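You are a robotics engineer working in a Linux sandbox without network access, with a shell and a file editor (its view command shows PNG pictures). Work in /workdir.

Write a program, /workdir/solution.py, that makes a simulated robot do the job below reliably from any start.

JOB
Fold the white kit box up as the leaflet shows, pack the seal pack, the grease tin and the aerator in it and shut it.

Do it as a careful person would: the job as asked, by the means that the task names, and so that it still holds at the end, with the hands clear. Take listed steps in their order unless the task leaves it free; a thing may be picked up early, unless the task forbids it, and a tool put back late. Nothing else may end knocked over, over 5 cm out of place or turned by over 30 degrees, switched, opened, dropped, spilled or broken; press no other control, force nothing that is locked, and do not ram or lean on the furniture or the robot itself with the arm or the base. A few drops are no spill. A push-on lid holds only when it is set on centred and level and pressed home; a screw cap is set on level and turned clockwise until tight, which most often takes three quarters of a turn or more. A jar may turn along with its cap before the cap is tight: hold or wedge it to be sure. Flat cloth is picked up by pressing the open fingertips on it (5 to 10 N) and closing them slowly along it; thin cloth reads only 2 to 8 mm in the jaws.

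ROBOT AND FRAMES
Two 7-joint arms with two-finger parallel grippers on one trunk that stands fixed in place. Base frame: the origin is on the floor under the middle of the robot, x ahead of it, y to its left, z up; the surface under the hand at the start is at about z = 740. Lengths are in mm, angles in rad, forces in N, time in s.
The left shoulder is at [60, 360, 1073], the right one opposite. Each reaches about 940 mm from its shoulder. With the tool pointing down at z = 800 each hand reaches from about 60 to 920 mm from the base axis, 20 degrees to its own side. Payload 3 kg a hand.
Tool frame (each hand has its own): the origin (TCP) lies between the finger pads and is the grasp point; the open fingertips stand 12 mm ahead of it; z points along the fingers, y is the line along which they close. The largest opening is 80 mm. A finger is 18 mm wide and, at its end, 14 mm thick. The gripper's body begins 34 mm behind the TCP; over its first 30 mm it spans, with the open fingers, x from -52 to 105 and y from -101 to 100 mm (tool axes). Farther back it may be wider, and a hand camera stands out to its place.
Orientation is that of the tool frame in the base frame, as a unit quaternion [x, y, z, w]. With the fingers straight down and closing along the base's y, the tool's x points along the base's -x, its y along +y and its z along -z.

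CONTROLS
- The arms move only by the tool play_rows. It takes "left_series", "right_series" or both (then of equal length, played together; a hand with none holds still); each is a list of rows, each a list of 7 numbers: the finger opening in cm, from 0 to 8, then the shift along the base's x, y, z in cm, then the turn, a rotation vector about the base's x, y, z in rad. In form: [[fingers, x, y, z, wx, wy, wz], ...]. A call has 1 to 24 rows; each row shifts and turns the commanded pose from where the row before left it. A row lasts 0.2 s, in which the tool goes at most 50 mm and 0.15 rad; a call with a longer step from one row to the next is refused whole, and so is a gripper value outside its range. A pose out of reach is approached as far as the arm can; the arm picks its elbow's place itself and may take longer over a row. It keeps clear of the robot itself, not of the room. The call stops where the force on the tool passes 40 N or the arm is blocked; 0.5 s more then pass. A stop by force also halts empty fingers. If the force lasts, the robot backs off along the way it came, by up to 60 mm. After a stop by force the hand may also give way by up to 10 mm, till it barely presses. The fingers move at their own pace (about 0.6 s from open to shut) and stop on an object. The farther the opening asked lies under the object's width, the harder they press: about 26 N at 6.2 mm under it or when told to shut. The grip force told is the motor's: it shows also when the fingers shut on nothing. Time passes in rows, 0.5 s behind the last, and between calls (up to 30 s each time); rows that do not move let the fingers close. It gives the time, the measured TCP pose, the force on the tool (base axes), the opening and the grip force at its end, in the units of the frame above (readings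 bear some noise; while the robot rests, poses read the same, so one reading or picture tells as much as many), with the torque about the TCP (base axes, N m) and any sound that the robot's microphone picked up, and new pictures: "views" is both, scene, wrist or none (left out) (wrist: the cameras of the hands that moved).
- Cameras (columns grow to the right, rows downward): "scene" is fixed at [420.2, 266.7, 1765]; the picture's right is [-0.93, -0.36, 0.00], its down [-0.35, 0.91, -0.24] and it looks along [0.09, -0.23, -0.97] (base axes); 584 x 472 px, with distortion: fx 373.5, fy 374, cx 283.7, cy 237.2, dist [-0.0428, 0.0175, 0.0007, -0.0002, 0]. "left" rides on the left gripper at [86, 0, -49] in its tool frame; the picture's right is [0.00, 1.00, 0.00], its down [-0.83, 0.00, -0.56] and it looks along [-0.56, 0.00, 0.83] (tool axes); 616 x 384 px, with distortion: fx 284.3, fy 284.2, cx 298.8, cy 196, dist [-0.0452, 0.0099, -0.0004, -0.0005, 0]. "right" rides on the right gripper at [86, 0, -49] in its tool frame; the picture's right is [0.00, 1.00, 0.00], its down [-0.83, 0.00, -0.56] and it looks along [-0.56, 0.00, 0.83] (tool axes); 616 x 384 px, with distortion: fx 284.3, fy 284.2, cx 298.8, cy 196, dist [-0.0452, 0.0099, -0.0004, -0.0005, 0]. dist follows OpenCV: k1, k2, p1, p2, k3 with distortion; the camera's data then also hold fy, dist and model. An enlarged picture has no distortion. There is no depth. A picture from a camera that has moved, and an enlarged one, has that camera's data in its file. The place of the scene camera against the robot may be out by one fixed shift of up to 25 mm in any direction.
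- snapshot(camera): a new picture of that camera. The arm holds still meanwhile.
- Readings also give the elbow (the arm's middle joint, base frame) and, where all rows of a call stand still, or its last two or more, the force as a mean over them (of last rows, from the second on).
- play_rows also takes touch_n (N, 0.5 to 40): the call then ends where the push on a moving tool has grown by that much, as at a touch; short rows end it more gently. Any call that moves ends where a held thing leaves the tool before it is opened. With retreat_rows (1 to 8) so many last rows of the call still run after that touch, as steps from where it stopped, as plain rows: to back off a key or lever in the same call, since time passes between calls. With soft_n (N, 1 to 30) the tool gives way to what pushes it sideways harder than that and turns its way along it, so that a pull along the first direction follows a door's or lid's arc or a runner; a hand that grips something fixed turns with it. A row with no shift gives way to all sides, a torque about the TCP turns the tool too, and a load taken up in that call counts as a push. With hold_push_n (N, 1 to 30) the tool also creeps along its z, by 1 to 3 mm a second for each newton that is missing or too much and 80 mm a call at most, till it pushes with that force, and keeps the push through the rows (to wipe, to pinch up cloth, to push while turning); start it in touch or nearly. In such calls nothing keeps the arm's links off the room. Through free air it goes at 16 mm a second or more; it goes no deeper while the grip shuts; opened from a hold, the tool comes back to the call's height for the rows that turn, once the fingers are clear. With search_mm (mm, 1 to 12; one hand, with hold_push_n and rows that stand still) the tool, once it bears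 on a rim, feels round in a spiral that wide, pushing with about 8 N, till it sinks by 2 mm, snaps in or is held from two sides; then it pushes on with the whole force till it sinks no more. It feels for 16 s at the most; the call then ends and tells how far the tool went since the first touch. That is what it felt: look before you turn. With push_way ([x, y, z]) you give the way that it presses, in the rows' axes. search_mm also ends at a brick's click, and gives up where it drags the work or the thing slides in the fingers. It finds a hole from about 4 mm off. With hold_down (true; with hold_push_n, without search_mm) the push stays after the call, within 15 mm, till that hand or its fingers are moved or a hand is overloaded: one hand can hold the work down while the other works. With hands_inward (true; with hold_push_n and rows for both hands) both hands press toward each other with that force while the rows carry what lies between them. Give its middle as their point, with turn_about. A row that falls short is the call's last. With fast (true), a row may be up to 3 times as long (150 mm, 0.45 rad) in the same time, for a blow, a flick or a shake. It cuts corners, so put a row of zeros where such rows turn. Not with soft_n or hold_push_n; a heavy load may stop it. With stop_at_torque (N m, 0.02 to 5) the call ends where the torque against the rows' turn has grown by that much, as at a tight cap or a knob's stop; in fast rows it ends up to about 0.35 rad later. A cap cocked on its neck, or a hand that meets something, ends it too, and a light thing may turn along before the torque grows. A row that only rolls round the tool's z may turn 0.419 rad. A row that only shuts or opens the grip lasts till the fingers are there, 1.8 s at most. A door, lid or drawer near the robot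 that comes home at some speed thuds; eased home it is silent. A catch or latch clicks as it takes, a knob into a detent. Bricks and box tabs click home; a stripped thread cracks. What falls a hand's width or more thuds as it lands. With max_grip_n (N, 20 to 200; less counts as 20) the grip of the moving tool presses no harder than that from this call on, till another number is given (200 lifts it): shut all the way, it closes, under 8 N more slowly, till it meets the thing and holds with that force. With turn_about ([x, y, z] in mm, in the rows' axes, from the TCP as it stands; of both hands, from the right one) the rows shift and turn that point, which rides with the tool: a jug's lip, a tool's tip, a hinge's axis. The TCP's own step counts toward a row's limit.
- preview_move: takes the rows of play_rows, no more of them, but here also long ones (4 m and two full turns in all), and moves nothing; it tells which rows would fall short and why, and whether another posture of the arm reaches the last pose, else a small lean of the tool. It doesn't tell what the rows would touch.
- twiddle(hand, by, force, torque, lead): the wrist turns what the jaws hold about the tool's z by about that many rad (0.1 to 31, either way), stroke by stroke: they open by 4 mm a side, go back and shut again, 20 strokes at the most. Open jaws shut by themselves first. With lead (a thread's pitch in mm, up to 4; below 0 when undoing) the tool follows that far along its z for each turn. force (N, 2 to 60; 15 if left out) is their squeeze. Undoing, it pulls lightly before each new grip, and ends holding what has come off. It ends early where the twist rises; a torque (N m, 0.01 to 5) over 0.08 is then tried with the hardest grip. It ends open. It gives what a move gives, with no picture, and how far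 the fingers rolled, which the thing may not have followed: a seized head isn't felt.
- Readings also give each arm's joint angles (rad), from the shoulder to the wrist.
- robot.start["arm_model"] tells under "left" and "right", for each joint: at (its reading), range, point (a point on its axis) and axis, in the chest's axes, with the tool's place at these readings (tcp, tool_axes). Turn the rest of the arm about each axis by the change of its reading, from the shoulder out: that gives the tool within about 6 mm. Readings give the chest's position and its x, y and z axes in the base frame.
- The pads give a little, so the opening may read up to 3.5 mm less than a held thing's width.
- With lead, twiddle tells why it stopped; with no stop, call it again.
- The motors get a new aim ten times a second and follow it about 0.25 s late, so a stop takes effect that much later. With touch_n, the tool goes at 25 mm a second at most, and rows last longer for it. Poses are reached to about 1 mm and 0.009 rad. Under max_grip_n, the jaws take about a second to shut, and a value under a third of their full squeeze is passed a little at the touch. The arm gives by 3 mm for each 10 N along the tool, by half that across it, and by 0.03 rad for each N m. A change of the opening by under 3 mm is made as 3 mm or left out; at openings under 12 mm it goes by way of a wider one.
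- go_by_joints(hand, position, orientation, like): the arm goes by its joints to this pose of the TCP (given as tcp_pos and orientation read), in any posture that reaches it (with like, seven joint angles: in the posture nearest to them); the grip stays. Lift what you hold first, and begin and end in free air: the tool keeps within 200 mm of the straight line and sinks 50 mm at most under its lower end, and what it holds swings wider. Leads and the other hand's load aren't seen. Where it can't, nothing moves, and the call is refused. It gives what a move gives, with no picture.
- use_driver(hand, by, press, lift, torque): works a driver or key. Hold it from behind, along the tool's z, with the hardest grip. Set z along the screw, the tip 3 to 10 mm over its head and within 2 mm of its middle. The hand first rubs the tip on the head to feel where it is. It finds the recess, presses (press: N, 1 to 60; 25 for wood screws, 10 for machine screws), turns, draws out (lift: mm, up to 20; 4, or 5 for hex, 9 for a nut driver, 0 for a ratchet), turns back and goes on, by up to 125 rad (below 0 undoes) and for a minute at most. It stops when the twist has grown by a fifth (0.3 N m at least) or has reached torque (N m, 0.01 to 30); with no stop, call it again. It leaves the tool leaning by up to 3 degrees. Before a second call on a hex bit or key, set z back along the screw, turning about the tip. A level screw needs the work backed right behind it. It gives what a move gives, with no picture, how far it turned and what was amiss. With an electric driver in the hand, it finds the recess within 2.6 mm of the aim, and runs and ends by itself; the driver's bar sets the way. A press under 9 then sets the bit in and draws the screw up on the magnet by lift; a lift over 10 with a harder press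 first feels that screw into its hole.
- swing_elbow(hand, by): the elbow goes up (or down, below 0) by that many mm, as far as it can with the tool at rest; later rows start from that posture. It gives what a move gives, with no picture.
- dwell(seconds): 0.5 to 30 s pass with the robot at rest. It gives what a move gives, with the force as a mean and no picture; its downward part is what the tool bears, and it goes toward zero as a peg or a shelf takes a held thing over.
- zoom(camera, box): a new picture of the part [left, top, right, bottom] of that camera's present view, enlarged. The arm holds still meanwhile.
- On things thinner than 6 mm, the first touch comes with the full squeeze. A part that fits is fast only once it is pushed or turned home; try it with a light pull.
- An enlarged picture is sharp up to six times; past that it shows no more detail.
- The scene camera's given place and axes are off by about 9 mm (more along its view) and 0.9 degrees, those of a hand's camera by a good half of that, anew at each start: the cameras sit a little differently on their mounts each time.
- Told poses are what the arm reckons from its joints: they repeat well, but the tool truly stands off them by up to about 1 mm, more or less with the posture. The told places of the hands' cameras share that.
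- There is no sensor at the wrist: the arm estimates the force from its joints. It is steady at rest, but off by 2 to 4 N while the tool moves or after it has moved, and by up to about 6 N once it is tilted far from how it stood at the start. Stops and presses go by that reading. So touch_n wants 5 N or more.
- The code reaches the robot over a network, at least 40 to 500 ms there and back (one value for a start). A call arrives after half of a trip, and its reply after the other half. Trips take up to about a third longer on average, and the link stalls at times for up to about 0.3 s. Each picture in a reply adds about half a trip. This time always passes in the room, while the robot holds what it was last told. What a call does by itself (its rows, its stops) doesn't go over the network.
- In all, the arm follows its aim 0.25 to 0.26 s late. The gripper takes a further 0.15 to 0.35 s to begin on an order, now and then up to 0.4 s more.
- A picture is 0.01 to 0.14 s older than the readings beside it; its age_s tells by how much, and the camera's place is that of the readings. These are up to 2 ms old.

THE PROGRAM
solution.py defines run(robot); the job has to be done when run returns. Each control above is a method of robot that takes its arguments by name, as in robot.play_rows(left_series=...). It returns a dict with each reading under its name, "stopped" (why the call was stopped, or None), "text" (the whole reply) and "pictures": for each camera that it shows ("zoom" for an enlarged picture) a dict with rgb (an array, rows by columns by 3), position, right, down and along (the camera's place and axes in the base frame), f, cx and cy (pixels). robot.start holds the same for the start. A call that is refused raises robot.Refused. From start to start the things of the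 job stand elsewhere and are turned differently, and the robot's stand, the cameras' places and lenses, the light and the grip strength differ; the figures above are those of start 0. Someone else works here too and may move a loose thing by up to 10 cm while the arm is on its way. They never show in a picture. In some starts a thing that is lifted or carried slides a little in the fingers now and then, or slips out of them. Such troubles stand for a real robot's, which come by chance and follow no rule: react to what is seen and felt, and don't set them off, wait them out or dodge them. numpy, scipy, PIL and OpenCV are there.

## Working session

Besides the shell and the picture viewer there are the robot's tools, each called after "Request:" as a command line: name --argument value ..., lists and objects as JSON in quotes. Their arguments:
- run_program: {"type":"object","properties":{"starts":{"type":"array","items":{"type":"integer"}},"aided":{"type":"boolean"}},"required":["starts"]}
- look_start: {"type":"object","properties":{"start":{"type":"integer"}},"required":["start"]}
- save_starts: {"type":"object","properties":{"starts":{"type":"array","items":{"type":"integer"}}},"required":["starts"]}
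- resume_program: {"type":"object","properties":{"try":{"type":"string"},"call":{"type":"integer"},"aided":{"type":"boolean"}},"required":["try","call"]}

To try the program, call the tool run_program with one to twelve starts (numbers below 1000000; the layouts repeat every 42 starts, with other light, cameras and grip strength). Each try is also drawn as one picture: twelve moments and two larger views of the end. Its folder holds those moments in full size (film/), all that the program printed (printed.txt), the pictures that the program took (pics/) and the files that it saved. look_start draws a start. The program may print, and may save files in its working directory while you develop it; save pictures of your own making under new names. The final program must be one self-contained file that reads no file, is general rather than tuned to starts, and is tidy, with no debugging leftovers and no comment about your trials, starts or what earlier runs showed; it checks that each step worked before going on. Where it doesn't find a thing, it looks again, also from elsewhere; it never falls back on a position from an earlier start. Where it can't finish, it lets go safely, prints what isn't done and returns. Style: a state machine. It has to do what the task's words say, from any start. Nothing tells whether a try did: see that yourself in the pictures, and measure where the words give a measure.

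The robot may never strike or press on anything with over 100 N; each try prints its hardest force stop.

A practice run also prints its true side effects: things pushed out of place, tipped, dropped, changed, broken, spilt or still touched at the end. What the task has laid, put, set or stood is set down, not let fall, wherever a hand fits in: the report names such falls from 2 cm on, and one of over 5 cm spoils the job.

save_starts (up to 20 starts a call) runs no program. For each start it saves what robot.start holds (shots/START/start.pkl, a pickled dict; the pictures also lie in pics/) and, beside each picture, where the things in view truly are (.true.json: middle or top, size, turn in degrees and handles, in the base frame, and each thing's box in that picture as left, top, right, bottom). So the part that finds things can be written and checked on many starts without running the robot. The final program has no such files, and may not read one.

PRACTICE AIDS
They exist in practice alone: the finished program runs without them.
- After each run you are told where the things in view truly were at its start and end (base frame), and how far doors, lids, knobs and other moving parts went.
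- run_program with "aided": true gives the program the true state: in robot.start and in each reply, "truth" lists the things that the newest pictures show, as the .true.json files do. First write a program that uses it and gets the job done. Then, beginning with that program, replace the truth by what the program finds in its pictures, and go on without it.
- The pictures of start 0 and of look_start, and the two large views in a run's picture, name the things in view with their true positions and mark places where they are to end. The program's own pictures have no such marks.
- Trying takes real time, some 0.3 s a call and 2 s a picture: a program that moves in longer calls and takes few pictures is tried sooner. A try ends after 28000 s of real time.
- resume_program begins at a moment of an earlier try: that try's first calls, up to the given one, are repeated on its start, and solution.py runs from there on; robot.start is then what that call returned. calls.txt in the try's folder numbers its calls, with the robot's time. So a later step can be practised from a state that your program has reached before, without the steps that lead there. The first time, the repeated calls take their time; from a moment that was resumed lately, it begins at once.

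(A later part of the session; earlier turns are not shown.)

Request:
run_program --starts '[5,17,27,22,12,25]' --aided true

```text
start 5: the program ran to its end; ended at 783 s after 361 calls; force stops 0; side effects: none; picture: runs/068_start5/film.png
truly, at the start (base frame, mm): white kit box middle [707.0, 248.0, 741.0], turned 156.0 degrees; seal pack middle [592.0, 487.0, 750.0], turned 100.0 degrees; white kit box inside top [706.0, 247.0, 743.0], turned 156.0 degrees; grease tin middle [681.0, 508.0, 750.0], turned -30.0 degrees; aerator middle [820.0, -92.0, 749.0], turned 62.0 degrees; white kit box lid middle [609.0, 33.0, 741.0], turned to 0.0 degrees (shut 90.0, open 0.0); white kit box left lid wing middle [704.0, -14.0, 741.0], turned to 0.0 degrees (shut 90.0, open 0.0); white kit box lid flap middle [564.0, -68.0, 741.0], turned to 0.0 degrees (shut 90.0, open 0.0); white kit box back wall middle [657.0, 138.0, 741.0], turned to -0.0 degrees (shut 90.0, open 0.0); white kit box right lid wing middle [512.0, 73.0, 741.0], turned to 0.0 degrees (shut 90.0, open 0.0); white kit box left back ear middle [762.0, 91.0, 741.0], turned to 0.0 degrees (shut 90.0, open 0.0); white kit box right back ear middle [552.0, 186.0, 741.0], turned to 0.0 degrees (shut 90.0, open 0.0); white kit box right front ear middle [652.0, 407.0, 741.0], turned to -0.0 degrees (shut 90.0, open 0.0); white kit box right side middle [601.0, 296.0, 741.0], turned to 0.0 degrees (shut 90.0, open 0.0); white kit box left side middle [812.0, 200.0, 741.0], turned to 0.0 degrees (shut 90.0, open 0.0); white kit box front wall middle [757.0, 358.0, 741.0], turned to -0.0 degrees (shut 90.0, open 0.0)
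truly, at the end (base frame, mm): white kit box wall top middle [628.0, 179.0, 790.0], turned to 81.8 degrees (shut 90.0, open 0.0); white kit box front wall middle [628.0, 182.0, 766.0], turned to 89.5 degrees (shut 90.0, open 0.0); white kit box inner wall middle [628.0, 175.0, 767.0], turned to 97.3 degrees (shut 90.0, open 0.0); white kit box back wall middle [613.0, -12.0, 766.0], turned to 88.2 degrees (shut 90.0, open 0.0); white kit box lid middle [620.0, 79.0, 788.0], turned to 92.8 degrees (shut 90.0, open 0.0); white kit box left lid wing middle [708.0, 75.0, 769.0], turned to 87.7 degrees (shut 90.0, open 0.0); white kit box left side middle [712.0, 78.0, 766.0], turned to 89.3 degrees (shut 90.0, open 0.0); white kit box right side middle [529.0, 93.0, 766.0], turned to 89.9 degrees (shut 90.0, open 0.0)
truly, parts that move: white kit box lid turns from 90 (shut) to 0 (open) degrees: 0 at the start, -1.6 to 92.8 on the way, 92.8 at the end; white kit box left lid wing turns from 90 (shut) to 0 (open) degrees: 0 at the start, 0 to 102.5 on the way, 87.7 at the end; white kit box lid flap turns from 90 (shut) to 0 (open) degrees: 0 at the start, -17.6 to 101.8 on the way, 87.1 at the end; white kit box back wall turns from 90 (shut) to 0 (open) degrees: -0 at the start, -2.9 to 90.5 on the way, 88.2 at the end; white kit box right lid wing turns from 90 (shut) to 0 (open) degrees: 0 at the start, 0 to 104 on the way, 87.8 at the end; white kit box left back ear turns from 90 (shut) to 0 (open) degrees: 0 at the start, -6.3 to 135.3 on the way, 89.6 at the end; white kit box right back ear turns from 90 (shut) to 0 (open) degrees: 0 at the start, -13.7 to 135.5 on the way, 90 at the end; white kit box right front ear turns from 90 (shut) to 0 (open) degrees: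 -0 at the start, -13.4 to 134.4 on the way, 89.6 at the end

start 17: the program ran to its end; ended at 858 s after 405 calls; force stops 0; side effects: none; picture: runs/068_start17/film.png
truly, at the start (base frame, mm): white kit box middle [654.0, 20.0, 741.0], turned -17.0 degrees; seal pack middle [480.0, 241.0, 750.0], turned -156.0 degrees; white kit box inside top [654.0, 21.0, 743.0], turned -17.0 degrees; grease tin middle [569.0, 372.0, 750.0], turned -121.0 degrees; aerator middle [608.0, -270.0, 749.0], turned 168.0 degrees; white kit box left lid wing middle [623.0, 280.0, 741.0], turned to 0.0 degrees (shut 90.0, open 0.0); white kit box lid middle [723.0, 245.0, 741.0], turned to 0.0 degrees (shut 90.0, open 0.0); white kit box left back ear middle [579.0, 168.0, 741.0], turned to 0.0 degrees (shut 90.0, open 0.0); white kit box lid flap middle [756.0, 352.0, 741.0], turned to 0.0 degrees (shut 90.0, open 0.0); white kit box inner wall middle [603.0, -148.0, 741.0], turned to 0.0 degrees (shut 90.0, open 0.0); white kit box back wall middle [689.0, 135.0, 741.0], turned to -0.0 degrees (shut 90.0, open 0.0); white kit box wall top middle [610.0, -122.0, 741.0], turned to -0.0 degrees (shut 90.0, open 0.0); white kit box left front ear middle [508.0, -64.0, 741.0], turned to -0.0 degrees (shut 90.0, open 0.0); white kit box front wall middle [619.0, -96.0, 741.0], turned to -0.0 degrees (shut 90.0, open 0.0); white kit box right lid wing middle [825.0, 217.0, 741.0], turned to 0.0 degrees (shut 90.0, open 0.0); white kit box left side middle [543.0, 54.0, 741.0], turned to 0.0 degrees (shut 90.0, open 0.0)
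truly, at the end (base frame, mm): white kit box middle [561.0, -84.0, 741.0], turned -1.0 degrees; seal pack middle [563.0, -54.0, 753.0], turned -91.0 degrees; white kit box inside top [561.0, -83.0, 743.0], turned -1.0 degrees; grease tin middle [596.0, -132.0, 753.0], turned -137.0 degrees; aerator middle [518.0, -133.0, 752.0], turned -177.0 degrees; white kit box lid flap middle [566.0, 136.0, 947.0], turned to 53.4 degrees (shut 90.0, open 0.0); white kit box wall top middle [559.0, -178.0, 790.0], turned to 81.3 degrees (shut 90.0, open 0.0); white kit box front wall middle [559.0, -181.0, 766.0], turned to 89.5 degrees (shut 90.0, open 0.0); white kit box inner wall middle [559.0, -174.0, 767.0], turned to 97.7 degrees (shut 90.0, open 0.0); white kit box lid middle [565.0, 97.0, 850.0], turned to 20.6 degrees (shut 90.0, open 0.0); white kit box right lid wing middle [661.0, 82.0, 861.0], turned to 59.4 degrees (shut 90.0, open 0.0); white kit box left lid wing middle [468.0, 86.0, 861.0], turned to 60.0 degrees (shut 90.0, open 0.0); white kit box right side middle [653.0, -86.0, 766.0], turned to 88.7 degrees (shut 90.0, open 0.0); white kit box left side middle [470.0, -82.0, 766.0], turned to 90.7 degrees (shut 90.0, open 0.0)
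truly, parts that move: white kit box left lid wing turns from 90 (shut) to 0 (open) degrees: 0 at the start, 0 to 103 on the way, 60 at the end; white kit box lid turns from 90 (shut) to 0 (open) degrees: 0 at the start, -1.6 to 44 on the way, 20.6 at the end; white kit box left back ear turns from 90 (shut) to 0 (open) degrees: 0 at the start, -10.1 to 135.2 on the way, 86.8 at the end; white kit box lid flap turns from 90 (shut) to 0 (open) degrees: 0 at the start, -10.2 to 92.1 on the way, 53.4 at the end; white kit box inner wall turns from 90 (shut) to 0 (open) degrees: 0 at the start, 0 to 108.7 on the way, 97.7 at the end; white kit box back wall turns from 90 (shut) to 0 (open) degrees: -0 at the start, -2.8 to 86.5 on the way, 38.7 at the end; white kit box wall top turns from 90 (shut) to 0 (open) degrees: -0 at the start, -0 to 97.3 on the way, 81.3 at the end; white kit box left front ear turns from 90 (shut) to 0 (open) degrees: -0 at the start, -9.8 to 134.5 on the way, 89.6 at the end

start 27: the program ran to its end; ended at 423 s after 223 calls; force stops 2, the hardest at 43 N; side effects: none; picture: runs/068_start27/film.png
truly, at the start (base frame, mm): white kit box middle [643.0, 89.0, 741.0], turned -171.0 degrees; seal pack middle [629.0, 480.0, 750.0], turned 107.0 degrees; white kit box inside top [643.0, 87.0, 743.0], turned -171.0 degrees; grease tin middle [866.0, 223.0, 750.0], turned 174.0 degrees; aerator middle [651.0, -441.0, 749.0], turned -177.0 degrees; white kit box inner wall middle [614.0, 262.0, 741.0], turned to 0.0 degrees (shut 90.0, open 0.0); white kit box wall top middle [619.0, 235.0, 741.0], turned to -0.0 degrees (shut 90.0, open 0.0); white kit box right lid wing middle [578.0, -165.0, 741.0], turned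 to 0.0 degrees (shut 90.0, open 0.0); white kit box front wall middle [623.0, 208.0, 741.0], turned to -0.0 degrees (shut 90.0, open 0.0); white kit box right front ear middle [509.0, 191.0, 741.0], turned to -0.0 degrees (shut 90.0, open 0.0); white kit box right back ear middle [549.0, -49.0, 741.0], turned to 0.0 degrees (shut 90.0, open 0.0); white kit box lid middle [682.0, -144.0, 741.0], turned to 0.0 degrees (shut 90.0, open 0.0); white kit box left front ear middle [737.0, 228.0, 741.0], turned to -0.0 degrees (shut 90.0, open 0.0); white kit box lid flap middle [700.0, -254.0, 741.0], turned to 0.0 degrees (shut 90.0, open 0.0); white kit box back wall middle [663.0, -30.0, 741.0], turned to -0.0 degrees (shut 90.0, open 0.0); white kit box right side middle [529.0, 70.0, 741.0], turned to 0.0 degrees (shut 90.0, open 0.0)
truly, at the end (base frame, mm): white kit box middle [652.0, 79.0, 742.0], turned 178.0 degrees; seal pack middle [629.0, 480.0, 750.0], turned 107.0 degrees; white kit box inside top [652.0, 78.0, 743.0], turned 178.0 degrees; grease tin middle [866.0, 223.0, 750.0], turned 174.0 degrees; aerator middle [651.0, -441.0, 749.0], turned -177.0 degrees; white kit box wall top middle [657.0, 205.0, 782.0], turned to 56.3 degrees (shut 90.0, open 0.0); white kit box lid flap middle [638.0, -268.0, 742.0], turned to 0.1 degrees (shut 90.0, open 0.0); white kit box inner wall middle [656.0, 184.0, 797.0], turned to 42.6 degrees (shut 90.0, open 0.0); white kit box right front ear middle [590.0, 179.0, 768.0], turned to 82.3 degrees (shut 90.0, open 0.0); white kit box front wall middle [656.0, 191.0, 760.0], turned to 50.8 degrees (shut 90.0, open 0.0); white kit box left front ear middle [722.0, 174.0, 769.0], turned to 80.8 degrees (shut 90.0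, open 0.0); white kit box lid middle [642.0, -157.0, 741.0], turned to 0.0 degrees (shut 90.0, open 0.0); white kit box right lid wing middle [536.0, -156.0, 742.0], turned to 0.3 degrees (shut 90.0, open 0.0); white kit box left lid wing middle [748.0, -164.0, 742.0], turned to 1.3 degrees (shut 90.0, open 0.0); white kit box right side middle [558.0, 83.0, 766.0], turned to 83.9 degrees (shut 90.0, open 0.0); white kit box left side middle [746.0, 76.0, 765.0], turned to 82.0 degrees (shut 90.0, open 0.0)
truly, parts that move: white kit box inner wall turns from 90 (shut) to 0 (open) degrees: 0 at the start, 0 to 97.9 on the way, 42.6 at the end; white kit box wall top turns from 90 (shut) to 0 (open) degrees: -0 at the start, -0 to 97.5 on the way, 56.3 at the end; white kit box right lid wing turns from 90 (shut) to 0 (open) degrees: 0 at the start, 0 to 0.3 on the way, 0.3 at the end; white kit box front wall turns from 90 (shut) to 0 (open) degrees: -0 at the start, -0 to 91.3 on the way, 50.8 at the end; white kit box right front ear turns from 90 (shut) to 0 (open) degrees: -0 at the start, -11.7 to 134.2 on the way, 82.3 at the end; white kit box right back ear turns from 90 (shut) to 0 (open) degrees: 0 at the start, -12 to 135.3 on the way, 79.7 at the end; white kit box lid turns from 90 (shut) to 0 (open) degrees: 0 at the start, -0.1 to 3.9 on the way, 0 at the end; white kit box left front ear turns from 90 (shut) to 0 (open) degrees: -0 at the start, -5.7 to 135.1 on the way, 80.8 at the end

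start 22: the program ran to its end; ended at 408 s after 241 calls; force stops 2, the hardest at 42 N; side effects: none; picture: runs/068_start22/film.png
truly, at the start (base frame, mm): white kit box middle [730.0, -17.0, 741.0], turned 1.0 degrees; seal pack middle [683.0, 434.0, 750.0], turned -172.0 degrees; white kit box inside top [729.0, -16.0, 743.0], turned 1.0 degrees; grease tin middle [866.0, 419.0, 750.0], turned -13.0 degrees; aerator middle [731.0, -414.0, 749.0], turned 75.0 degrees; white kit box left front ear middle [617.0, -142.0, 741.0], turned to -0.0 degrees (shut 90.0, open 0.0); white kit box inner wall middle [734.0, -192.0, 741.0], turned to 0.0 degrees (shut 90.0, open 0.0); white kit box wall top middle [733.0, -165.0, 741.0], turned to -0.0 degrees (shut 90.0, open 0.0); white kit box left lid wing middle [618.0, 220.0, 741.0], turned to 0.0 degrees (shut 90.0, open 0.0); white kit box front wall middle [732.0, -138.0, 741.0], turned to -0.0 degrees (shut 90.0, open 0.0); white kit box left back ear middle [611.0, 100.0, 741.0], turned to 0.0 degrees (shut 90.0, open 0.0); white kit box left side middle [614.0, -20.0, 741.0], turned to 0.0 degrees (shut 90.0, open 0.0); white kit box lid flap middle [722.0, 330.0, 741.0], turned to 0.0 degrees (shut 90.0, open 0.0); white kit box right front ear middle [848.0, -137.0, 741.0], turned to -0.0 degrees (shut 90.0, open 0.0); white kit box lid middle [724.0, 219.0, 741.0], turned to 0.0 degrees (shut 90.0, open 0.0); white kit box back wall middle [727.0, 103.0, 741.0], turned to -0.0 degrees (shut 90.0, open 0.0)
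truly, at the end (base frame, mm): white kit box middle [622.0, -74.0, 742.0], turned 3.0 degrees; seal pack middle [683.0, 434.0, 750.0], turned -172.0 degrees; white kit box inside top [622.0, -73.0, 743.0], turned 3.0 degrees; grease tin middle [866.0, 419.0, 750.0], turned -13.0 degrees; aerator middle [731.0, -414.0, 749.0], turned 75.0 degrees; white kit box lid flap middle [605.0, 272.0, 742.0], turned to 0.1 degrees (shut 90.0, open 0.0); white kit box wall top middle [628.0, -200.0, 782.0], turned to 56.8 degrees (shut 90.0, open 0.0); white kit box inner wall middle [627.0, -180.0, 800.0], turned to 34.9 degrees (shut 90.0, open 0.0); white kit box left front ear middle [562.0, -175.0, 769.0], turned to 82.1 degrees (shut 90.0, open 0.0); white kit box front wall middle [628.0, -186.0, 760.0], turned to 51.4 degrees (shut 90.0, open 0.0); white kit box right front ear middle [693.0, -169.0, 769.0], turned to 81.3 degrees (shut 90.0, open 0.0); white kit box lid middle [611.0, 162.0, 741.0], turned to 0.0 degrees (shut 90.0, open 0.0); white kit box left lid wing middle [505.0, 160.0, 742.0], turned to 0.0 degrees (shut 90.0, open 0.0); white kit box right lid wing middle [716.0, 170.0, 742.0], turned to 0.1 degrees (shut 90.0, open 0.0); white kit box left side middle [528.0, -79.0, 766.0], turned to 83.3 degrees (shut 90.0, open 0.0); white kit box right side middle [717.0, -70.0, 765.0], turned to 82.3 degrees (shut 90.0, open 0.0)
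truly, parts that move: white kit box left front ear turns from 90 (shut) to 0 (open) degrees: -0 at the start, -10 to 134.7 on the way, 82.1 at the end; white kit box inner wall turns from 90 (shut) to 0 (open) degrees: 0 at the start, 0 to 109.9 on the way, 34.9 at the end; white kit box wall top turns from 90 (shut) to 0 (open) degrees: -0 at the start, -0 to 97.3 on the way, 56.8 at the end; white kit box left lid wing turns from 90 (shut) to 0 (open) degrees: 0 at the start, 0 to 0.1 on the way, 0 at the end; white kit box front wall turns from 90 (shut) to 0 (open) degrees: -0 at the start, -0 to 91.3 on the way, 51.4 at the end; white kit box left back ear turns from 90 (shut) to 0 (open) degrees: 0 at the start, -10.3 to 135.7 on the way, 80 at the end; white kit box left side turns from 90 (shut) to 0 (open) degrees: 0 at the start, -0.7 to 140.8 on the way, 83.3 at the end; white kit box lid flap turns from 90 (shut) to 0 (open) degrees: 0 at the start, 0 to 0.1 on the way, 0.1 at the end

start 12: the program ran to its end; ended at 719 s after 400 calls; force stops 2, the hardest at 51 N; side effects: none; picture: runs/068_start12/film.png
truly, at the start (base frame, mm): white kit box middle [585.0, 95.0, 741.0], turned 179.0 degrees; seal pack middle [421.0, 340.0, 750.0], turned 84.0 degrees; white kit box inside top [585.0, 93.0, 743.0], turned 179.0 degrees; grease tin middle [712.0, 446.0, 750.0], turned 48.0 degrees; aerator middle [430.0, -167.0, 749.0], turned -165.0 degrees; white kit box inner wall middle [589.0, 270.0, 741.0], turned to 0.0 degrees (shut 90.0, open 0.0); white kit box wall top middle [588.0, 243.0, 741.0], turned to -0.0 degrees (shut 90.0, open 0.0); white kit box front wall middle [588.0, 216.0, 741.0], turned to -0.0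 degrees (shut 90.0, open 0.0); white kit box right front ear middle [472.0, 220.0, 741.0], turned to -0.0 degrees (shut 90.0, open 0.0); white kit box left front ear middle [703.0, 215.0, 741.0], turned to -0.0 degrees (shut 90.0, open 0.0); white kit box right back ear middle [467.0, -23.0, 741.0], turned to 0.0 degrees (shut 90.0, open 0.0); white kit box right lid wing middle [474.0, -142.0, 741.0], turned to 0.0 degrees (shut 90.0, open 0.0); white kit box right side middle [469.0, 97.0, 741.0], turned to 0.0 degrees (shut 90.0, open 0.0); white kit box back wall middle [582.0, -26.0, 741.0], turned to -0.0 degrees (shut 90.0, open 0.0); white kit box lid middle [580.0, -141.0, 741.0], turned to 0.0 degrees (shut 90.0, open 0.0); white kit box left side middle [701.0, 92.0, 741.0], turned to 0.0 degrees (shut 90.0, open 0.0)
truly, at the end (base frame, mm): white kit box middle [553.0, 121.0, 741.0], turned 178.0 degrees; seal pack middle [551.0, 85.0, 753.0], turned 87.0 degrees; white kit box inside top [553.0, 120.0, 743.0], turned 178.0 degrees; grease tin middle [592.0, 154.0, 753.0], turned 29.0 degrees; aerator middle [514.0, 166.0, 752.0], turned -153.0 degrees; white kit box lid flap middle [555.0, 172.0, 909.0], turned to 53.3 degrees (shut 90.0, open 0.0); white kit box wall top middle [557.0, 215.0, 790.0], turned to 83.2 degrees (shut 90.0, open 0.0); white kit box front wall middle [557.0, 218.0, 766.0], turned to 89.4 degrees (shut 90.0, open 0.0); white kit box inner wall middle [557.0, 211.0, 767.0], turned to 95.9 degrees (shut 90.0, open 0.0); white kit box left lid wing middle [641.0, 96.0, 839.0], turned to 85.1 degrees (shut 90.0, open 0.0); white kit box lid middle [552.0, 85.0, 851.0], turned to 55.8 degrees (shut 90.0, open 0.0); white kit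 box right lid wing middle [465.0, 104.0, 839.0], turned to 87.9 degrees (shut 90.0, open 0.0); white kit box left side middle [645.0, 117.0, 766.0], turned to 88.8 degrees (shut 90.0, open 0.0); white kit box right side middle [462.0, 125.0, 766.0], turned to 90.5 degrees (shut 90.0, open 0.0); leaflet middle [883.0, 155.0, 873.0], turned -76.0 degrees
truly, parts that move: white kit box inner wall turns from 90 (shut) to 0 (open) degrees: 0 at the start, 0 to 108.4 on the way, 95.9 at the end; white kit box wall top turns from 90 (shut) to 0 (open) degrees: -0 at the start, -0 to 96.8 on the way, 83.2 at the end; white kit box front wall turns from 90 (shut) to 0 (open) degrees: -0 at the start, -0 to 91.3 on the way, 89.4 at the end; white kit box right front ear turns from 90 (shut) to 0 (open) degrees: -0 at the start, -10 to 134.9 on the way, 89.6 at the end; white kit box left front ear turns from 90 (shut) to 0 (open) degrees: -0 at the start, -7.4 to 134.2 on the way, 89.6 at the end; white kit box right back ear turns from 90 (shut) to 0 (open) degrees: 0 at the start, -10.3 to 135.3 on the way, 89.1 at the end; white kit box right lid wing turns from 90 (shut) to 0 (open) degrees: 0 at the start, 0 to 105.9 on the way, 87.9 at the end; white kit box right side turns from 90 (shut) to 0 (open) degrees: 0 at the start, 0 to 140.8 on the way, 90.5 at the end

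start 25: the program ran to its end; ended at 789 s after 406 calls; force stops 2, the hardest at 46 N; side effects: none; picture: runs/068_start25/film.png
truly, at the start (base frame, mm): white kit box middle [597.0, 86.0, 741.0], turned -180.0 degrees; seal pack middle [417.0, 246.0, 750.0], turned -106.0 degrees; white kit box inside top [597.0, 85.0, 743.0], turned -180.0 degrees; grease tin middle [734.0, 342.0, 750.0], turned 153.0 degrees; aerator middle [498.0, -433.0, 749.0], turned 150.0 degrees; white kit box right lid wing middle [493.0, -154.0, 741.0], turned to 0.0 degrees (shut 90.0, open 0.0); white kit box lid middle [599.0, -150.0, 741.0], turned to 0.0 degrees (shut 90.0, open 0.0); white kit box lid flap middle [599.0, -261.0, 741.0], turned to 0.0 degrees (shut 90.0, open 0.0); white kit box right back ear middle [482.0, -35.0, 741.0], turned to 0.0 degrees (shut 90.0, open 0.0); white kit box back wall middle [598.0, -35.0, 741.0], turned to -0.0 degrees (shut 90.0, open 0.0); white kit box inner wall middle [595.0, 261.0, 741.0], turned to 0.0 degrees (shut 90.0, open 0.0); white kit box wall top middle [596.0, 234.0, 741.0], turned to -0.0 degrees (shut 90.0, open 0.0); white kit box front wall middle [596.0, 207.0, 741.0], turned to -0.0 degrees (shut 90.0, open 0.0); white kit box right front ear middle [480.0, 208.0, 741.0], turned to -0.0 degrees (shut 90.0, open 0.0); white kit box left lid wing middle [704.0, -152.0, 741.0], turned to 0.0 degrees (shut 90.0, open 0.0); white kit box left front ear middle [711.0, 210.0, 741.0], turned to -0.0 degrees (shut 90.0, open 0.0)
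truly, at the end (base frame, mm): white kit box middle [568.0, 134.0, 741.0], turned 177.0 degrees; seal pack middle [566.0, 96.0, 753.0], turned -95.0 degrees; white kit box inside top [568.0, 132.0, 743.0], turned 177.0 degrees; grease tin middle [607.0, 167.0, 753.0], turned 134.0 degrees; aerator middle [531.0, 177.0, 752.0], turned 161.0 degrees; white kit box lid flap middle [571.0, 185.0, 908.0], turned to 54.2 degrees (shut 90.0, open 0.0); white kit box wall top middle [573.0, 227.0, 790.0], turned to 83.5 degrees (shut 90.0, open 0.0); white kit box front wall middle [573.0, 231.0, 766.0], turned to 89.4 degrees (shut 90.0, open 0.0); white kit box lid middle [566.0, 99.0, 851.0], turned to 55.8 degrees (shut 90.0, open 0.0); white kit box left lid wing middle [655.0, 109.0, 839.0], turned to 85.2 degrees (shut 90.0, open 0.0); white kit box right lid wing middle [479.0, 118.0, 839.0], turned to 87.6 degrees (shut 90.0, open 0.0); white kit box left side middle [660.0, 129.0, 766.0], turned to 88.8 degrees (shut 90.0, open 0.0); white kit box right side middle [477.0, 139.0, 766.0], turned to 90.3 degrees (shut 90.0, open 0.0); white kit box left back ear middle [628.0, 37.0, 766.0], turned to 88.9 degrees (shut 90.0, open 0.0); white kit box back wall middle [562.0, 34.0, 765.0], turned to 82.0 degrees (shut 90.0, open 0.0)
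truly, parts that move: white kit box right lid wing turns from 90 (shut) to 0 (open) degrees: 0 at the start, -0.4 to 107.3 on the way, 87.6 at the end; white kit box lid turns from 90 (shut) to 0 (open) degrees: 0 at the start, -1.6 to 58.4 on the way, 55.8 at the end; white kit box lid flap turns from 90 (shut) to 0 (open) degrees: 0 at the start, -10.1 to 94.1 on the way, 54.2 at the end; white kit box right back ear turns from 90 (shut) to 0 (open) degrees: 0 at the start, -13.2 to 134.9 on the way, 89.1 at the end; white kit box back wall turns from 90 (shut) to 0 (open) degrees: -0 at the start, -2.8 to 85.2 on the way, 82 at the end; white kit box inner wall turns from 90 (shut) to 0 (open) degrees: 0 at the start, 0 to 108.9 on the way, 95.6 at the end; white kit box wall top turns from 90 (shut) to 0 (open) degrees: -0 at the start, -0 to 96.9 on the way, 83.5 at the end; white kit box front wall turns from 90 (shut) to 0 (open) degrees: -0 at the start, -0 to 91.3 on the way, 89.4 at the end
```

```bash
cd /workdir && python3 lg.py 6 -b -c 4 | cut -c1-200
```

```text
== 068_start12
= SURVEY x=584.7 y=96.6 yaw=178.9 err [0.3 1.6] 0.1 edge 400.0 depth 752.0 target 537.0 {'l': ([1.6, -1.2, 4.9, -0.5, 0.3, 0.3]), 'r': ([1.1, 1.9, 13.1, 0.4, 0.1, -0.2])} [(([417.1, 341.4]), 85), (([7
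91 press_with<sides:719 F[-1 -1 0]g79.6 A[3 -2 26]
92 break_crease<<genexpr>:926 F[-1 1 0]g79.6 A[1 -2 29]
93 break_crease<<genexpr>:929 F[0 -2 7] A[1 -1 29]
94 break_crease<<genexpr>:932 F[1 0 0]g79.6 A[2 1 3] STOP stopped in row 3 (left hand): the force on the tool passed its limit at 40 N (the readings are from after the stop); the commanded pose is now
## sides: stopped in row 3 (left hand): the force on the tool passed its limit at 40 N (the readings are from after the stop); the commanded pose is now the measured one
357 tuck_wings:1348 F[-12 0 2]g77.2 A[16 -1 -2] box@543,115,742/-180/0 pack@543,80,753/90/0 tin@580,150,753/32/0 aerator@503,158,753/-150/0 rw=100 lid=33 lw=88 bw=76
358 tuck_wings:1352 F[-12 -2 1]g77.6 A[13 2 0] tin@580,153,753/33/0 rw=106 lid=53 bw=72
359 tuck_wings:1352 F[-11 1 8]g78.2 A[11 1 7] lid=58 lw=91 bw=77 ls=92 lbe=114 rbe=100
360 tuck_wings:1352 F[-1 -2 -2]g79.0 A[5 0 1] box@548,124,742/180/0 pack@547,89,753/90/0 tin@585,159,753/31/0 aerator@508,167,752/-151/0 rw=95 lw=87 bw=82 ls=90 lbe=89 rbe=89 STOP stopped in row 6 (ri
## tuck_wings: stopped in row 6 (right hand): the force on the tool passed its limit at 51 N (the readings are from after the stop); the commanded pose is now the measured one
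368 park<tuck_wings:704 F[-1 0 1] A[0 -2 0]
369 park<tuck_wings:706 F[0 1 0] A[0 -1 -1]
372 locate<tuck_wings:725 F[0 1 1] A[-2 1 0]
375 locate<tuck_wings:725 F[3 0 0] A[-1 1 1]
## tuck_wings: the box was not found
>> tuck_wings at 384 clock 688.0
385 park<tuck_wings:704 F[1 2 1] A[-1 0 0]
388 locate<tuck_wings:725 F[1 -1 0] A[0 -1 1]
391 locate<tuck_wings:725 F[0 -1 -1] A[-1 -1 -1]
## tuck_wings: the box was not found
## Not done: tuck_wings, tuck_flap, inspect
== 068_start17
= SURVEY x=653.2 y=18.0 yaw=342.8 err [0.2 2.1] 0.2 edge 400.0 depth 812.0 target 555 {'l': ([-0.5, 2.3, -2.2, -0.4, -0.7, 0.6]), 'r': ([-2.2, -1.6, 8.2, -0. , -0.8, 0.])} [(([479.5, 238.9]), 18), (([
359 locate<tuck_wings:725 F[-1 -1 -1]g79.9 A[0 1 -1]g79.9
= LOCATE x=561.6 y=-93.5 yaw=358.9 side+=90.0 side-=90.0 back=53.2 lid=0.2 wing+=60.6 wing-=60.0 flap=55.0 sup 296 0.50 err [-0.8 9.5] 0.1
362 tuck_wings:1336 F[0 0 0]g79.9 A[1 2 -2]g79.9
363 tuck_wings:1337 F[-1 -1 -1]g0.0 A[1 0 -3]g79.9
## tuck_wings: the box has been moved
376 locate<tuck_wings:725 F[-1 -1 -1]g79.6 A[0 1 -2]g79.9
= LOCATE x=561.8 y=-95.0 yaw=358.9 side+=90.0 side-=90.0 back=54.4 lid=-1.7 wing+=60.6 wing-=60.0 flap=55.0 sup 308 0.53 err [-1. 11.] 0.1
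379 tuck_wings:1336 F[-1 -1 -1]g79.6 A[1 -1 -1]g79.9
380 tuck_wings:1337 F[-1 -2 0]g0.0 A[1 0 -1]g79.9
## tuck_wings: the box has been moved
393 locate<tuck_wings:725 F[-2 0 -1]g79.6 A[-1 2 -2]g79.9
= LOCATE x=561.4 y=-93.4 yaw=358.8 side+=90.0 side-=90.0 back=55.1 lid=-2.3 wing+=60.6 wing-=60.0 flap=55.0 sup 277 0.51 err [-0.6 9.4] 0.2
396 tuck_wings:1336 F[-2 0 -1]g79.6 A[1 1 -3]g79.9
397 tuck_wings:1337 F[-1 -2 0]g0.0 A[1 0 -2]g79.9
## tuck_wings: the box has been moved
## Not done: tuck_wings, tuck_flap, inspect
== 068_start22
= SURVEY x=729.0 y=-18.6 yaw=1.1 err [1. 1.6] -0.1 edge 548.0 depth 920.0 target 618.0 {'l': ([2.7, 2.6, 3.2, -0. , -0.2, 0.7]), 'r': ([6.8, -3.1, -9. , 0.1, -0.2, 0.6])} [(([683.8, 432.5]), 6), (([86
166 roll_inner_wall<front_wall:1070 F[0 0 0]g11.6 A[3 0 2]g2.7 wt=70 iw=108 rs=88 STOP stopped in row 1 (right hand): the held thing left the tool; the commanded pose is now the measured one
179 park<front_wall:704 F[-1 2 -1]g26.2 A[0 0 0]g79.7 lid=0
180 front_wall:1007 F[0 1 0]g0.0 A[1 1 0]g79.7
181 front_wall:1009 F[-6 -1 14]g0.0 A[1 1 0]g79.7 iw=108
182 lift<front_wall:693 F[-1 1 -1]g0.0 A[1 1 0]g79.7
## front_wall: the front wall's tabs did not click home
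205 roll_inner_wall<front_wall:1067 F[-1 1 0]g50.0 A[2 -2 3]g2.7
206 roll_inner_wall<front_wall:1067 F[-1 2 1]g50.0 A[1 -2 4]g2.7
207 roll_inner_wall<front_wall:1067 F[-4 -5 12]g50.5 A[1 0 5]g2.7 fw=57 wt=66 iw=46 rfe=92
208 roll_inner_wall<front_wall:1067 F[0 -2 4]g50.2 A[2 2 -2]g2.7 box@621,-79,742/3/0 wt=79 iw=30 rfe=85 STOP stopped in row 7 (right hand): the force on the tool passed its limit at 41 N (the readings
## front_wall: stopped in row 7 (right hand): the force on the tool passed its limit at 41 N (the readings are from after the stop); the commanded pose is now the measured one
231 roll_inner_wall<front_wall:1067 F[0 1 -1]g50.0 A[3 0 3]g2.7
232 roll_inner_wall<front_wall:1067 F[-2 1 1]g50.0 A[2 0 4]g2.7
233 roll_inner_wall<front_wall:1067 F[-3 -5 12]g50.5 A[3 1 2]g2.7 fw=56 wt=72 rfe=88
234 roll_inner_wall<front_wall:1067 F[0 0 5]g50.2 A[3 4 0]g2.7 wt=78 iw=30 rfe=85 rs=86 STOP stopped in row 7 (right hand): the force on the tool passed its limit at 42 N (the readings are from after 
## front_wall: stopped in row 7 (right hand): the force on the tool passed its limit at 42 N (the readings are from after the stop); the commanded pose is now the measured one
## Not done: front_wall, back_wall, wings, flap, pack, tuck_wings, tuck_flap, inspect
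== 068_start27
= SURVEY x=642.2 y=90.6 yaw=189.4 err [0.5 1.7] -0.4 edge 500.0 depth 872.0 target 590 {'l': ([0.3, -0.6, 0.4, -0.2, -0. , 0.]), 'r': ([0.1, 1.1, 4. , 0.1, 0.1, -0.1])} [(([628.6, 481.3]), 107), (([86
142 roll_inner_wall<front_wall:1070 F[-2 1 0]g24.0 A[1 0 -1]g2.8 iw=58 STOP stopped in row 1 (left hand): the held thing left the tool; the commanded pose is now the measured one
161 park<front_wall:704 F[0 3 -2]g26.4 A[0 -1 1] lid=2
162 front_wall:1007 F[-2 2 0]g15.2 A[0 0 1] box@648,87,769/179/10 iw=88 wt=79 bw=5
163 front_wall:1009 F[-1 2 1]g14.8 A[0 -1 1] box@649,85,756/179/6
164 lift<front_wall:693 F[-1 0 0]g13.4 A[0 0 1] box@649,86,785/179/8 iw=96 wt=74 bw=1
## front_wall: the front wall's tabs did not click home
187 roll_inner_wall<front_wall:1067 F[0 2 0]g49.8 A[-1 -1 6]g2.8
188 roll_inner_wall<front_wall:1067 F[0 1 0]g49.8 A[-1 -2 6]g2.8
189 roll_inner_wall<front_wall:1067 F[-5 -6 11]g50.6 A[0 0 5]g2.8 iw=45 wt=64 fw=54 lfe=88
190 roll_inner_wall<front_wall:1067 F[-1 -2 6]g50.2 A[0 2 2]g2.8 box@651,84,742/178/0 iw=40 wt=73 lfe=85 ls=87 STOP stopped in row 7 (left hand): the force on the tool passed its limit at 43 N (the re
## front_wall: stopped in row 7 (left hand): the force on the tool passed its limit at 43 N (the readings are from after the stop); the commanded pose is now the measured one
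213 roll_inner_wall<front_wall:1067 F[-1 0 -2]g49.8 A[-1 -1 6]g2.8
214 roll_inner_wall<front_wall:1067 F[1 3 0]g49.8 A[-1 0 7]g2.8
215 roll_inner_wall<front_wall:1067 F[-5 -4 10]g50.8 A[0 -2 5]g2.8 iw=40 wt=68 fw=55 lfe=89
216 roll_inner_wall<front_wall:1067 F[-2 0 8]g50.2 A[-1 2 2]g2.8 box@651,80,741/178/0 wt=73 lfe=85 ls=86 STOP stopped in row 7 (left hand): the force on the tool passed its limit at 42 N (the readings
## front_wall: stopped in row 7 (left hand): the force on the tool passed its limit at 42 N (the readings are from after the stop); the commanded pose is now the measured one
## Not done: front_wall, back_wall, wings, flap, pack, tuck_wings, tuck_flap, inspect
== 068_start5
= SURVEY x=706.8 y=249.1 yaw=155.8 err [0.6 1.] 0.2 edge 548.0 depth 932.0 target 618.0 {'l': ([2.2, 2.5, -1.5, -0.1, -0.3, -0.2]), 'r': ([-3.3, 1.1, 2.4, -0.2, -0.3, -0.7])} [(([590.8, 487.]), 98), (
168 roll_inner_wall<front_wall:1070 F[-1 -1 2]g25.1 A[0 2 0]g2.8 wt=97 iw=57 lfe=90 STOP stopped in row 1 (left hand): the held thing left the tool; the commanded pose is now the measured one
## The box is folded, packed and shut.
== 068_start25
= SURVEY x=596.8 y=86.6 yaw=180.1 err [0.2 0.6] -0.1 edge 352.0 depth 828.0 target 555 {'l': ([-3.6, 4. , 1.6, -0. , -0.6, 0.1]), 'r': ([2.7, 0.6, 0.1, -0. , 0.3, -0.1])} [(([416.1, 245.7]), 75), (([7
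263 pick<pack:1269 F[-3 3 0]g68.9 A[-1 0 0]g79.8
264 pick<pack:1270 F[-3 1 2]g68.9 A[-1 0 -1]g79.8
265 pick<pack:1272 F[-3 1 1]g43.7 A[-1 0 -1]g79.8
266 carry<pack:1285 F[-4 0 0]g34.2 A[0 0 0]g79.8 pack@508,220,750/-100/0 STOP stopped in row 17 (left hand): the held thing left the tool; the commanded pose is now the measured one
## pack: stopped in row 17 (left hand): the held thing left the tool; the commanded pose is now the measured one
= LOCATE x=557.3 y=82.1 yaw=177.3 side+=90.0 side-=90.0 back=26.1 lid=19.4 wing+=61.6 wing-=60.0 flap=55.0 sup 248 0.59 err [-0.2 2.1] 0.7
278 pick<pack:1253 F[-4 0 0]g80.1 A[0 -1 -1]g79.8
279 pick<pack:1256 F[-3 1 0]g80.1 A[-2 -1 -1]g79.8
= SIGHT seal pack 38.9 [508.6 219.] err [0.6 -1.] 1.1
## pack: the seal pack has been moved
356 tuck_wings:1337 F[-3 1 -2]g0.0 A[1 0 0]g79.8
358 tuck_wings:1339 F[-3 -1 -1]g0.0 A[1 0 1]g79.8
359 tuck_wings:1341 F[-5 0 14]g0.0 A[1 -1 0]g79.8
360 tuck_wings:1342 F[-3 -1 0]g10.1 A[2 1 0]g79.8 box@559,98,742/178/0 pack@558,62,753/-93/0 tin@597,135,753/136/0 aerator@522,142,752/163/0 lid=31 lw=58 STOP stopped in row 10 (left hand): the force 
## tuck_wings: stopped in row 10 (left hand): the force on the tool passed its limit at 40 N (the readings are from after the stop); the commanded pose is now the measured one
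379 tuck_wings:1348 F[-18 1 1]g78.4 A[14 2 -2]g80.1 box@561,128,742/179/0 pack@560,92,753/-93/0 tin@599,163,753/137/0 aerator@522,170,753/163/0 rw=97 lw=94 bw=76
380 tuck_wings:1352 F[-14 0 5]g79.0 A[11 2 1]g80.1 tin@597,166,753/138/0 rw=103 lid=54 bw=72
381 tuck_wings:1352 F[-14 2 9]g79.0 A[7 2 9]g80.1 aerator@519,171,752/165/0 rw=107 lid=58 rs=92 lw=96 bw=78 ls=92 lbe=116 rbe=115
382 tuck_wings:1352 F[-9 0 0]g79.2 A[7 -1 1]g80.1 box@563,137,742/179/0 pack@562,99,753/-93/0 tin@601,171,753/137/0 aerator@523,177,753/164/0 rw=94 lw=88 bw=82 lbe=89 rbe=89 STOP stopped in row 6 (rig
## tuck_wings: stopped in row 6 (right hand): the force on the tool passed its limit at 46 N (the readings are from after the stop); the commanded pose is now the measured one
390 park<tuck_wings:704 F[-2 0 0]g80.1 A[-1 -1 0]g79.8
391 park<tuck_wings:706 F[-2 0 0]g80.1 A[-1 -1 0]g79.8
394 locate<tuck_wings:725 F[-4 2 0]g80.1 A[0 0 0]g79.8
397 locate<tuck_wings:725 F[-2 0 -1]g80.1 A[1 0 -1]g79.8
## tuck_wings: the box was not found
## Not done: tuck_wings, tuck_flap, inspect
```

```bash
cd /workdir/src; wc -l *.py; cat a_head.py b_box.py
```

```text
   62 a_head.py
   96 b_box.py
  293 c_see.py
  146 d_arms.py
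   59 dry.py
  842 e_job.py
   17 qq.py
   11 res.py
   73 z_dev.py
 1599 total
"""Fold the white kit box, pack the seal pack, the grease tin and the aerator, and shut it.

Lengths are in mm, angles in degrees, forces in N. Places on the box are given in the box frame:
its origin is on the bench under the middle of the box floor, X runs away from the robot,
Y toward the lid and Z up. The hand on the front wall's side is "fore", the other one "aft".
"""
import itertools
import math
from collections import namedtuple

import cv2
import numpy as np
from scipy.optimize import least_squares
from scipy.spatial.transform import Rotation

BENCH = 740.0                       # height of the bench top
CARD = 2.8                          # thickness of the card
TIP = 13.1                          # fingertips ahead of the TCP
FINGER = 14.0                       # thickness of a fingertip
SIDE_OF = {"left": 1, "right": -1}
OTHER = {"left": "right", "right": "left"}
NEAR, FAR = -1, 1


class Trouble(Exception):
    """A step did not go as it should."""


def vec(*values):
    return np.array(values, float)


UP = vec(0, 0, 1)
SHOULDER = {hand: vec(60, 360 * side) for hand, side in SIDE_OF.items()}
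REACH = 770.0                       # from the shoulder, with the fingers straight down on the bench


def sin(angle):
    return math.sin(math.radians(angle))


def cos(angle):
    return math.cos(math.radians(angle))


def unit(v):
    return v / np.linalg.norm(v)


def turn(axis, angle):
    return Rotation.from_rotvec(unit(axis) * math.radians(angle)).as_matrix()


def tool_axes(z, x):
    return np.column_stack([x, np.cross(z, x), z])


def steps(start, end, count):
    """Even steps from start (left out) to end."""
    return np.linspace(start, end, count + 1)[1:]


# ---------------------------------------------------------------------------- the box

SIDE_X, SIDE_HEIGHT, EAR_Y = 91.5, 48.4, 93.2
WALL_Y, WALL_HEIGHT = 96.6, 48.1
LID_LENGTH, WING_X = 182.9, 87.0
FRONT_END, FLAP_END = -196.0, 368.0

Panel = namedtuple("Panel", "parent hinge outward outline")


def both_halves(*half):
    return list(half) + [(-x, y) for x, y in reversed(half)]


def cut_blank():
    """The panels as they lie in the flat blank, each after the one that it hangs on."""
    panels = {
        "floor": Panel(None, None, None, both_halves((91.5, -96.6), (91.5, 96.6))),
        "front": Panel("floor", (0, -96.6), (0, -1), both_halves((93, -144.5), (93, -96.6))),
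        "top": Panel("front", (0, -144.5), (0, -1), both_halves((89, -151.4), (89, -144.5))),
        "inner": Panel("top", (0, -151.4), (0, -1), both_halves(
            (32, -196), (35, -199.2), (65.5, -199.2), (68, -196), (86, -196), (88.5, -151.4))),
        "back": Panel("floor", (0, 96.6), (0, 1), both_halves((91.7, 96.6), (91.7, 144.7))),
        "lid": Panel("back", (0, 144.7), (0, 1), both_halves((87, 144.7), (87, 327.6))),
        "flap": Panel("lid", (0, 327.6), (0, 1), both_halves((82, 327.6), (71, 368))),
    }
    wall = [(91.5, -93.2), (139.7, -93.2), (139.7, 93.2), (91.5, 93.2)]
    wing = [(87, 151), (99, 156), (110.5, 167), (119, 180), (127.2, 196), (127.2, 306.5), (87, 322.3)]
    for s in (NEAR, FAR):
        panels["side", s] = Panel("floor", (91.5 * s, 0), (s, 0), [(s * x, y) for x, y in wall])
        panels["wing", s] = Panel("lid", (87 * s, 0), (s, 0), [(s * x, y) for x, y in wing])
        for end, tip in ((-1, 152), (1, 149.5)):
            ear = [(94.7, 93.2), (137.7, 93.2), (137.7, tip - 20), (128, tip), (94.7, tip)]
            panels["ear", s, end] = Panel(("side", s), (0, 93.2 * end), (0, end),
                                          [(s * x, end * y) for x, y in ear])
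    return panels


def rim_points(outline):
    """Points along an outline and the outward normal at each."""
    corners = np.array([(x, y, CARD / 2) for x, y in outline])
    points, normals = [], []
    for a, b in zip(corners, np.roll(corners, -1, 0)):
        count = round(np.linalg.norm(b - a) / 7)
        normal = np.cross(unit(b - a), UP)
        if cv2.pointPolygonTest(np.float32(outline), tuple(((a + b) / 2 + normal)[:2]), False) > 0:
            normal = -normal
        points += [a + (b - a) * (k + 0.5) / count for k in range(count)]
        normals += [normal] * count
    return corners, np.array(points), np.array(normals)


PANELS = cut_blank()
RIMS = {name: rim_points(panel.outline) for name, panel in PANELS.items()}
LOCKED_WALL = {"front": 90, "top": 81, "inner": 98}


class Box:
    """The box's place ("x", "y", "yaw") and the angle of each crease, under its panel's name."""

    def __init__(self, values):
        self.values = values
        yaw = values["yaw"]
        self.origin = vec(values["x"], values["y"], BENCH)
        away = vec(cos(yaw), sin(yaw), 0) * (1 if cos(yaw) > 0 else -1)
        self.axes = np.column_stack([away, vec(-sin(yaw), cos(yaw), 0), UP])

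    def __getitem__(self, name):
        return self.values.get(name, 0.0)

    def changed(self, values):
        return Box({**self.values, **values})

    def to_base(self, points):
        return self.origin + np.asarray(points, float) @ self.axes.T

    def to_box(self, points):
        return (points - self.origin) @ self.axes

    def placements(self):
        """For each panel, the matrix and shift that take it from the flat blank to the base frame."""
        placed = {"floor": (self.axes, self.origin)}
        for name, panel in PANELS.items():
            if panel.parent:
                matrix, shift = placed[panel.parent]
                if self[name]:
                    hinge = vec(*panel.hinge, CARD / 2)
                    fold = turn(np.cross(vec(*panel.outward, 0), UP), self[name])
                    matrix, shift = matrix @ fold, shift + matrix @ (hinge - fold @ hinge)
                placed[name] = matrix, shift
        return placed

    def outlines(self):
        return [RIMS[name][0] @ matrix.T + shift for name, (matrix, shift) in self.placements().items()]
```

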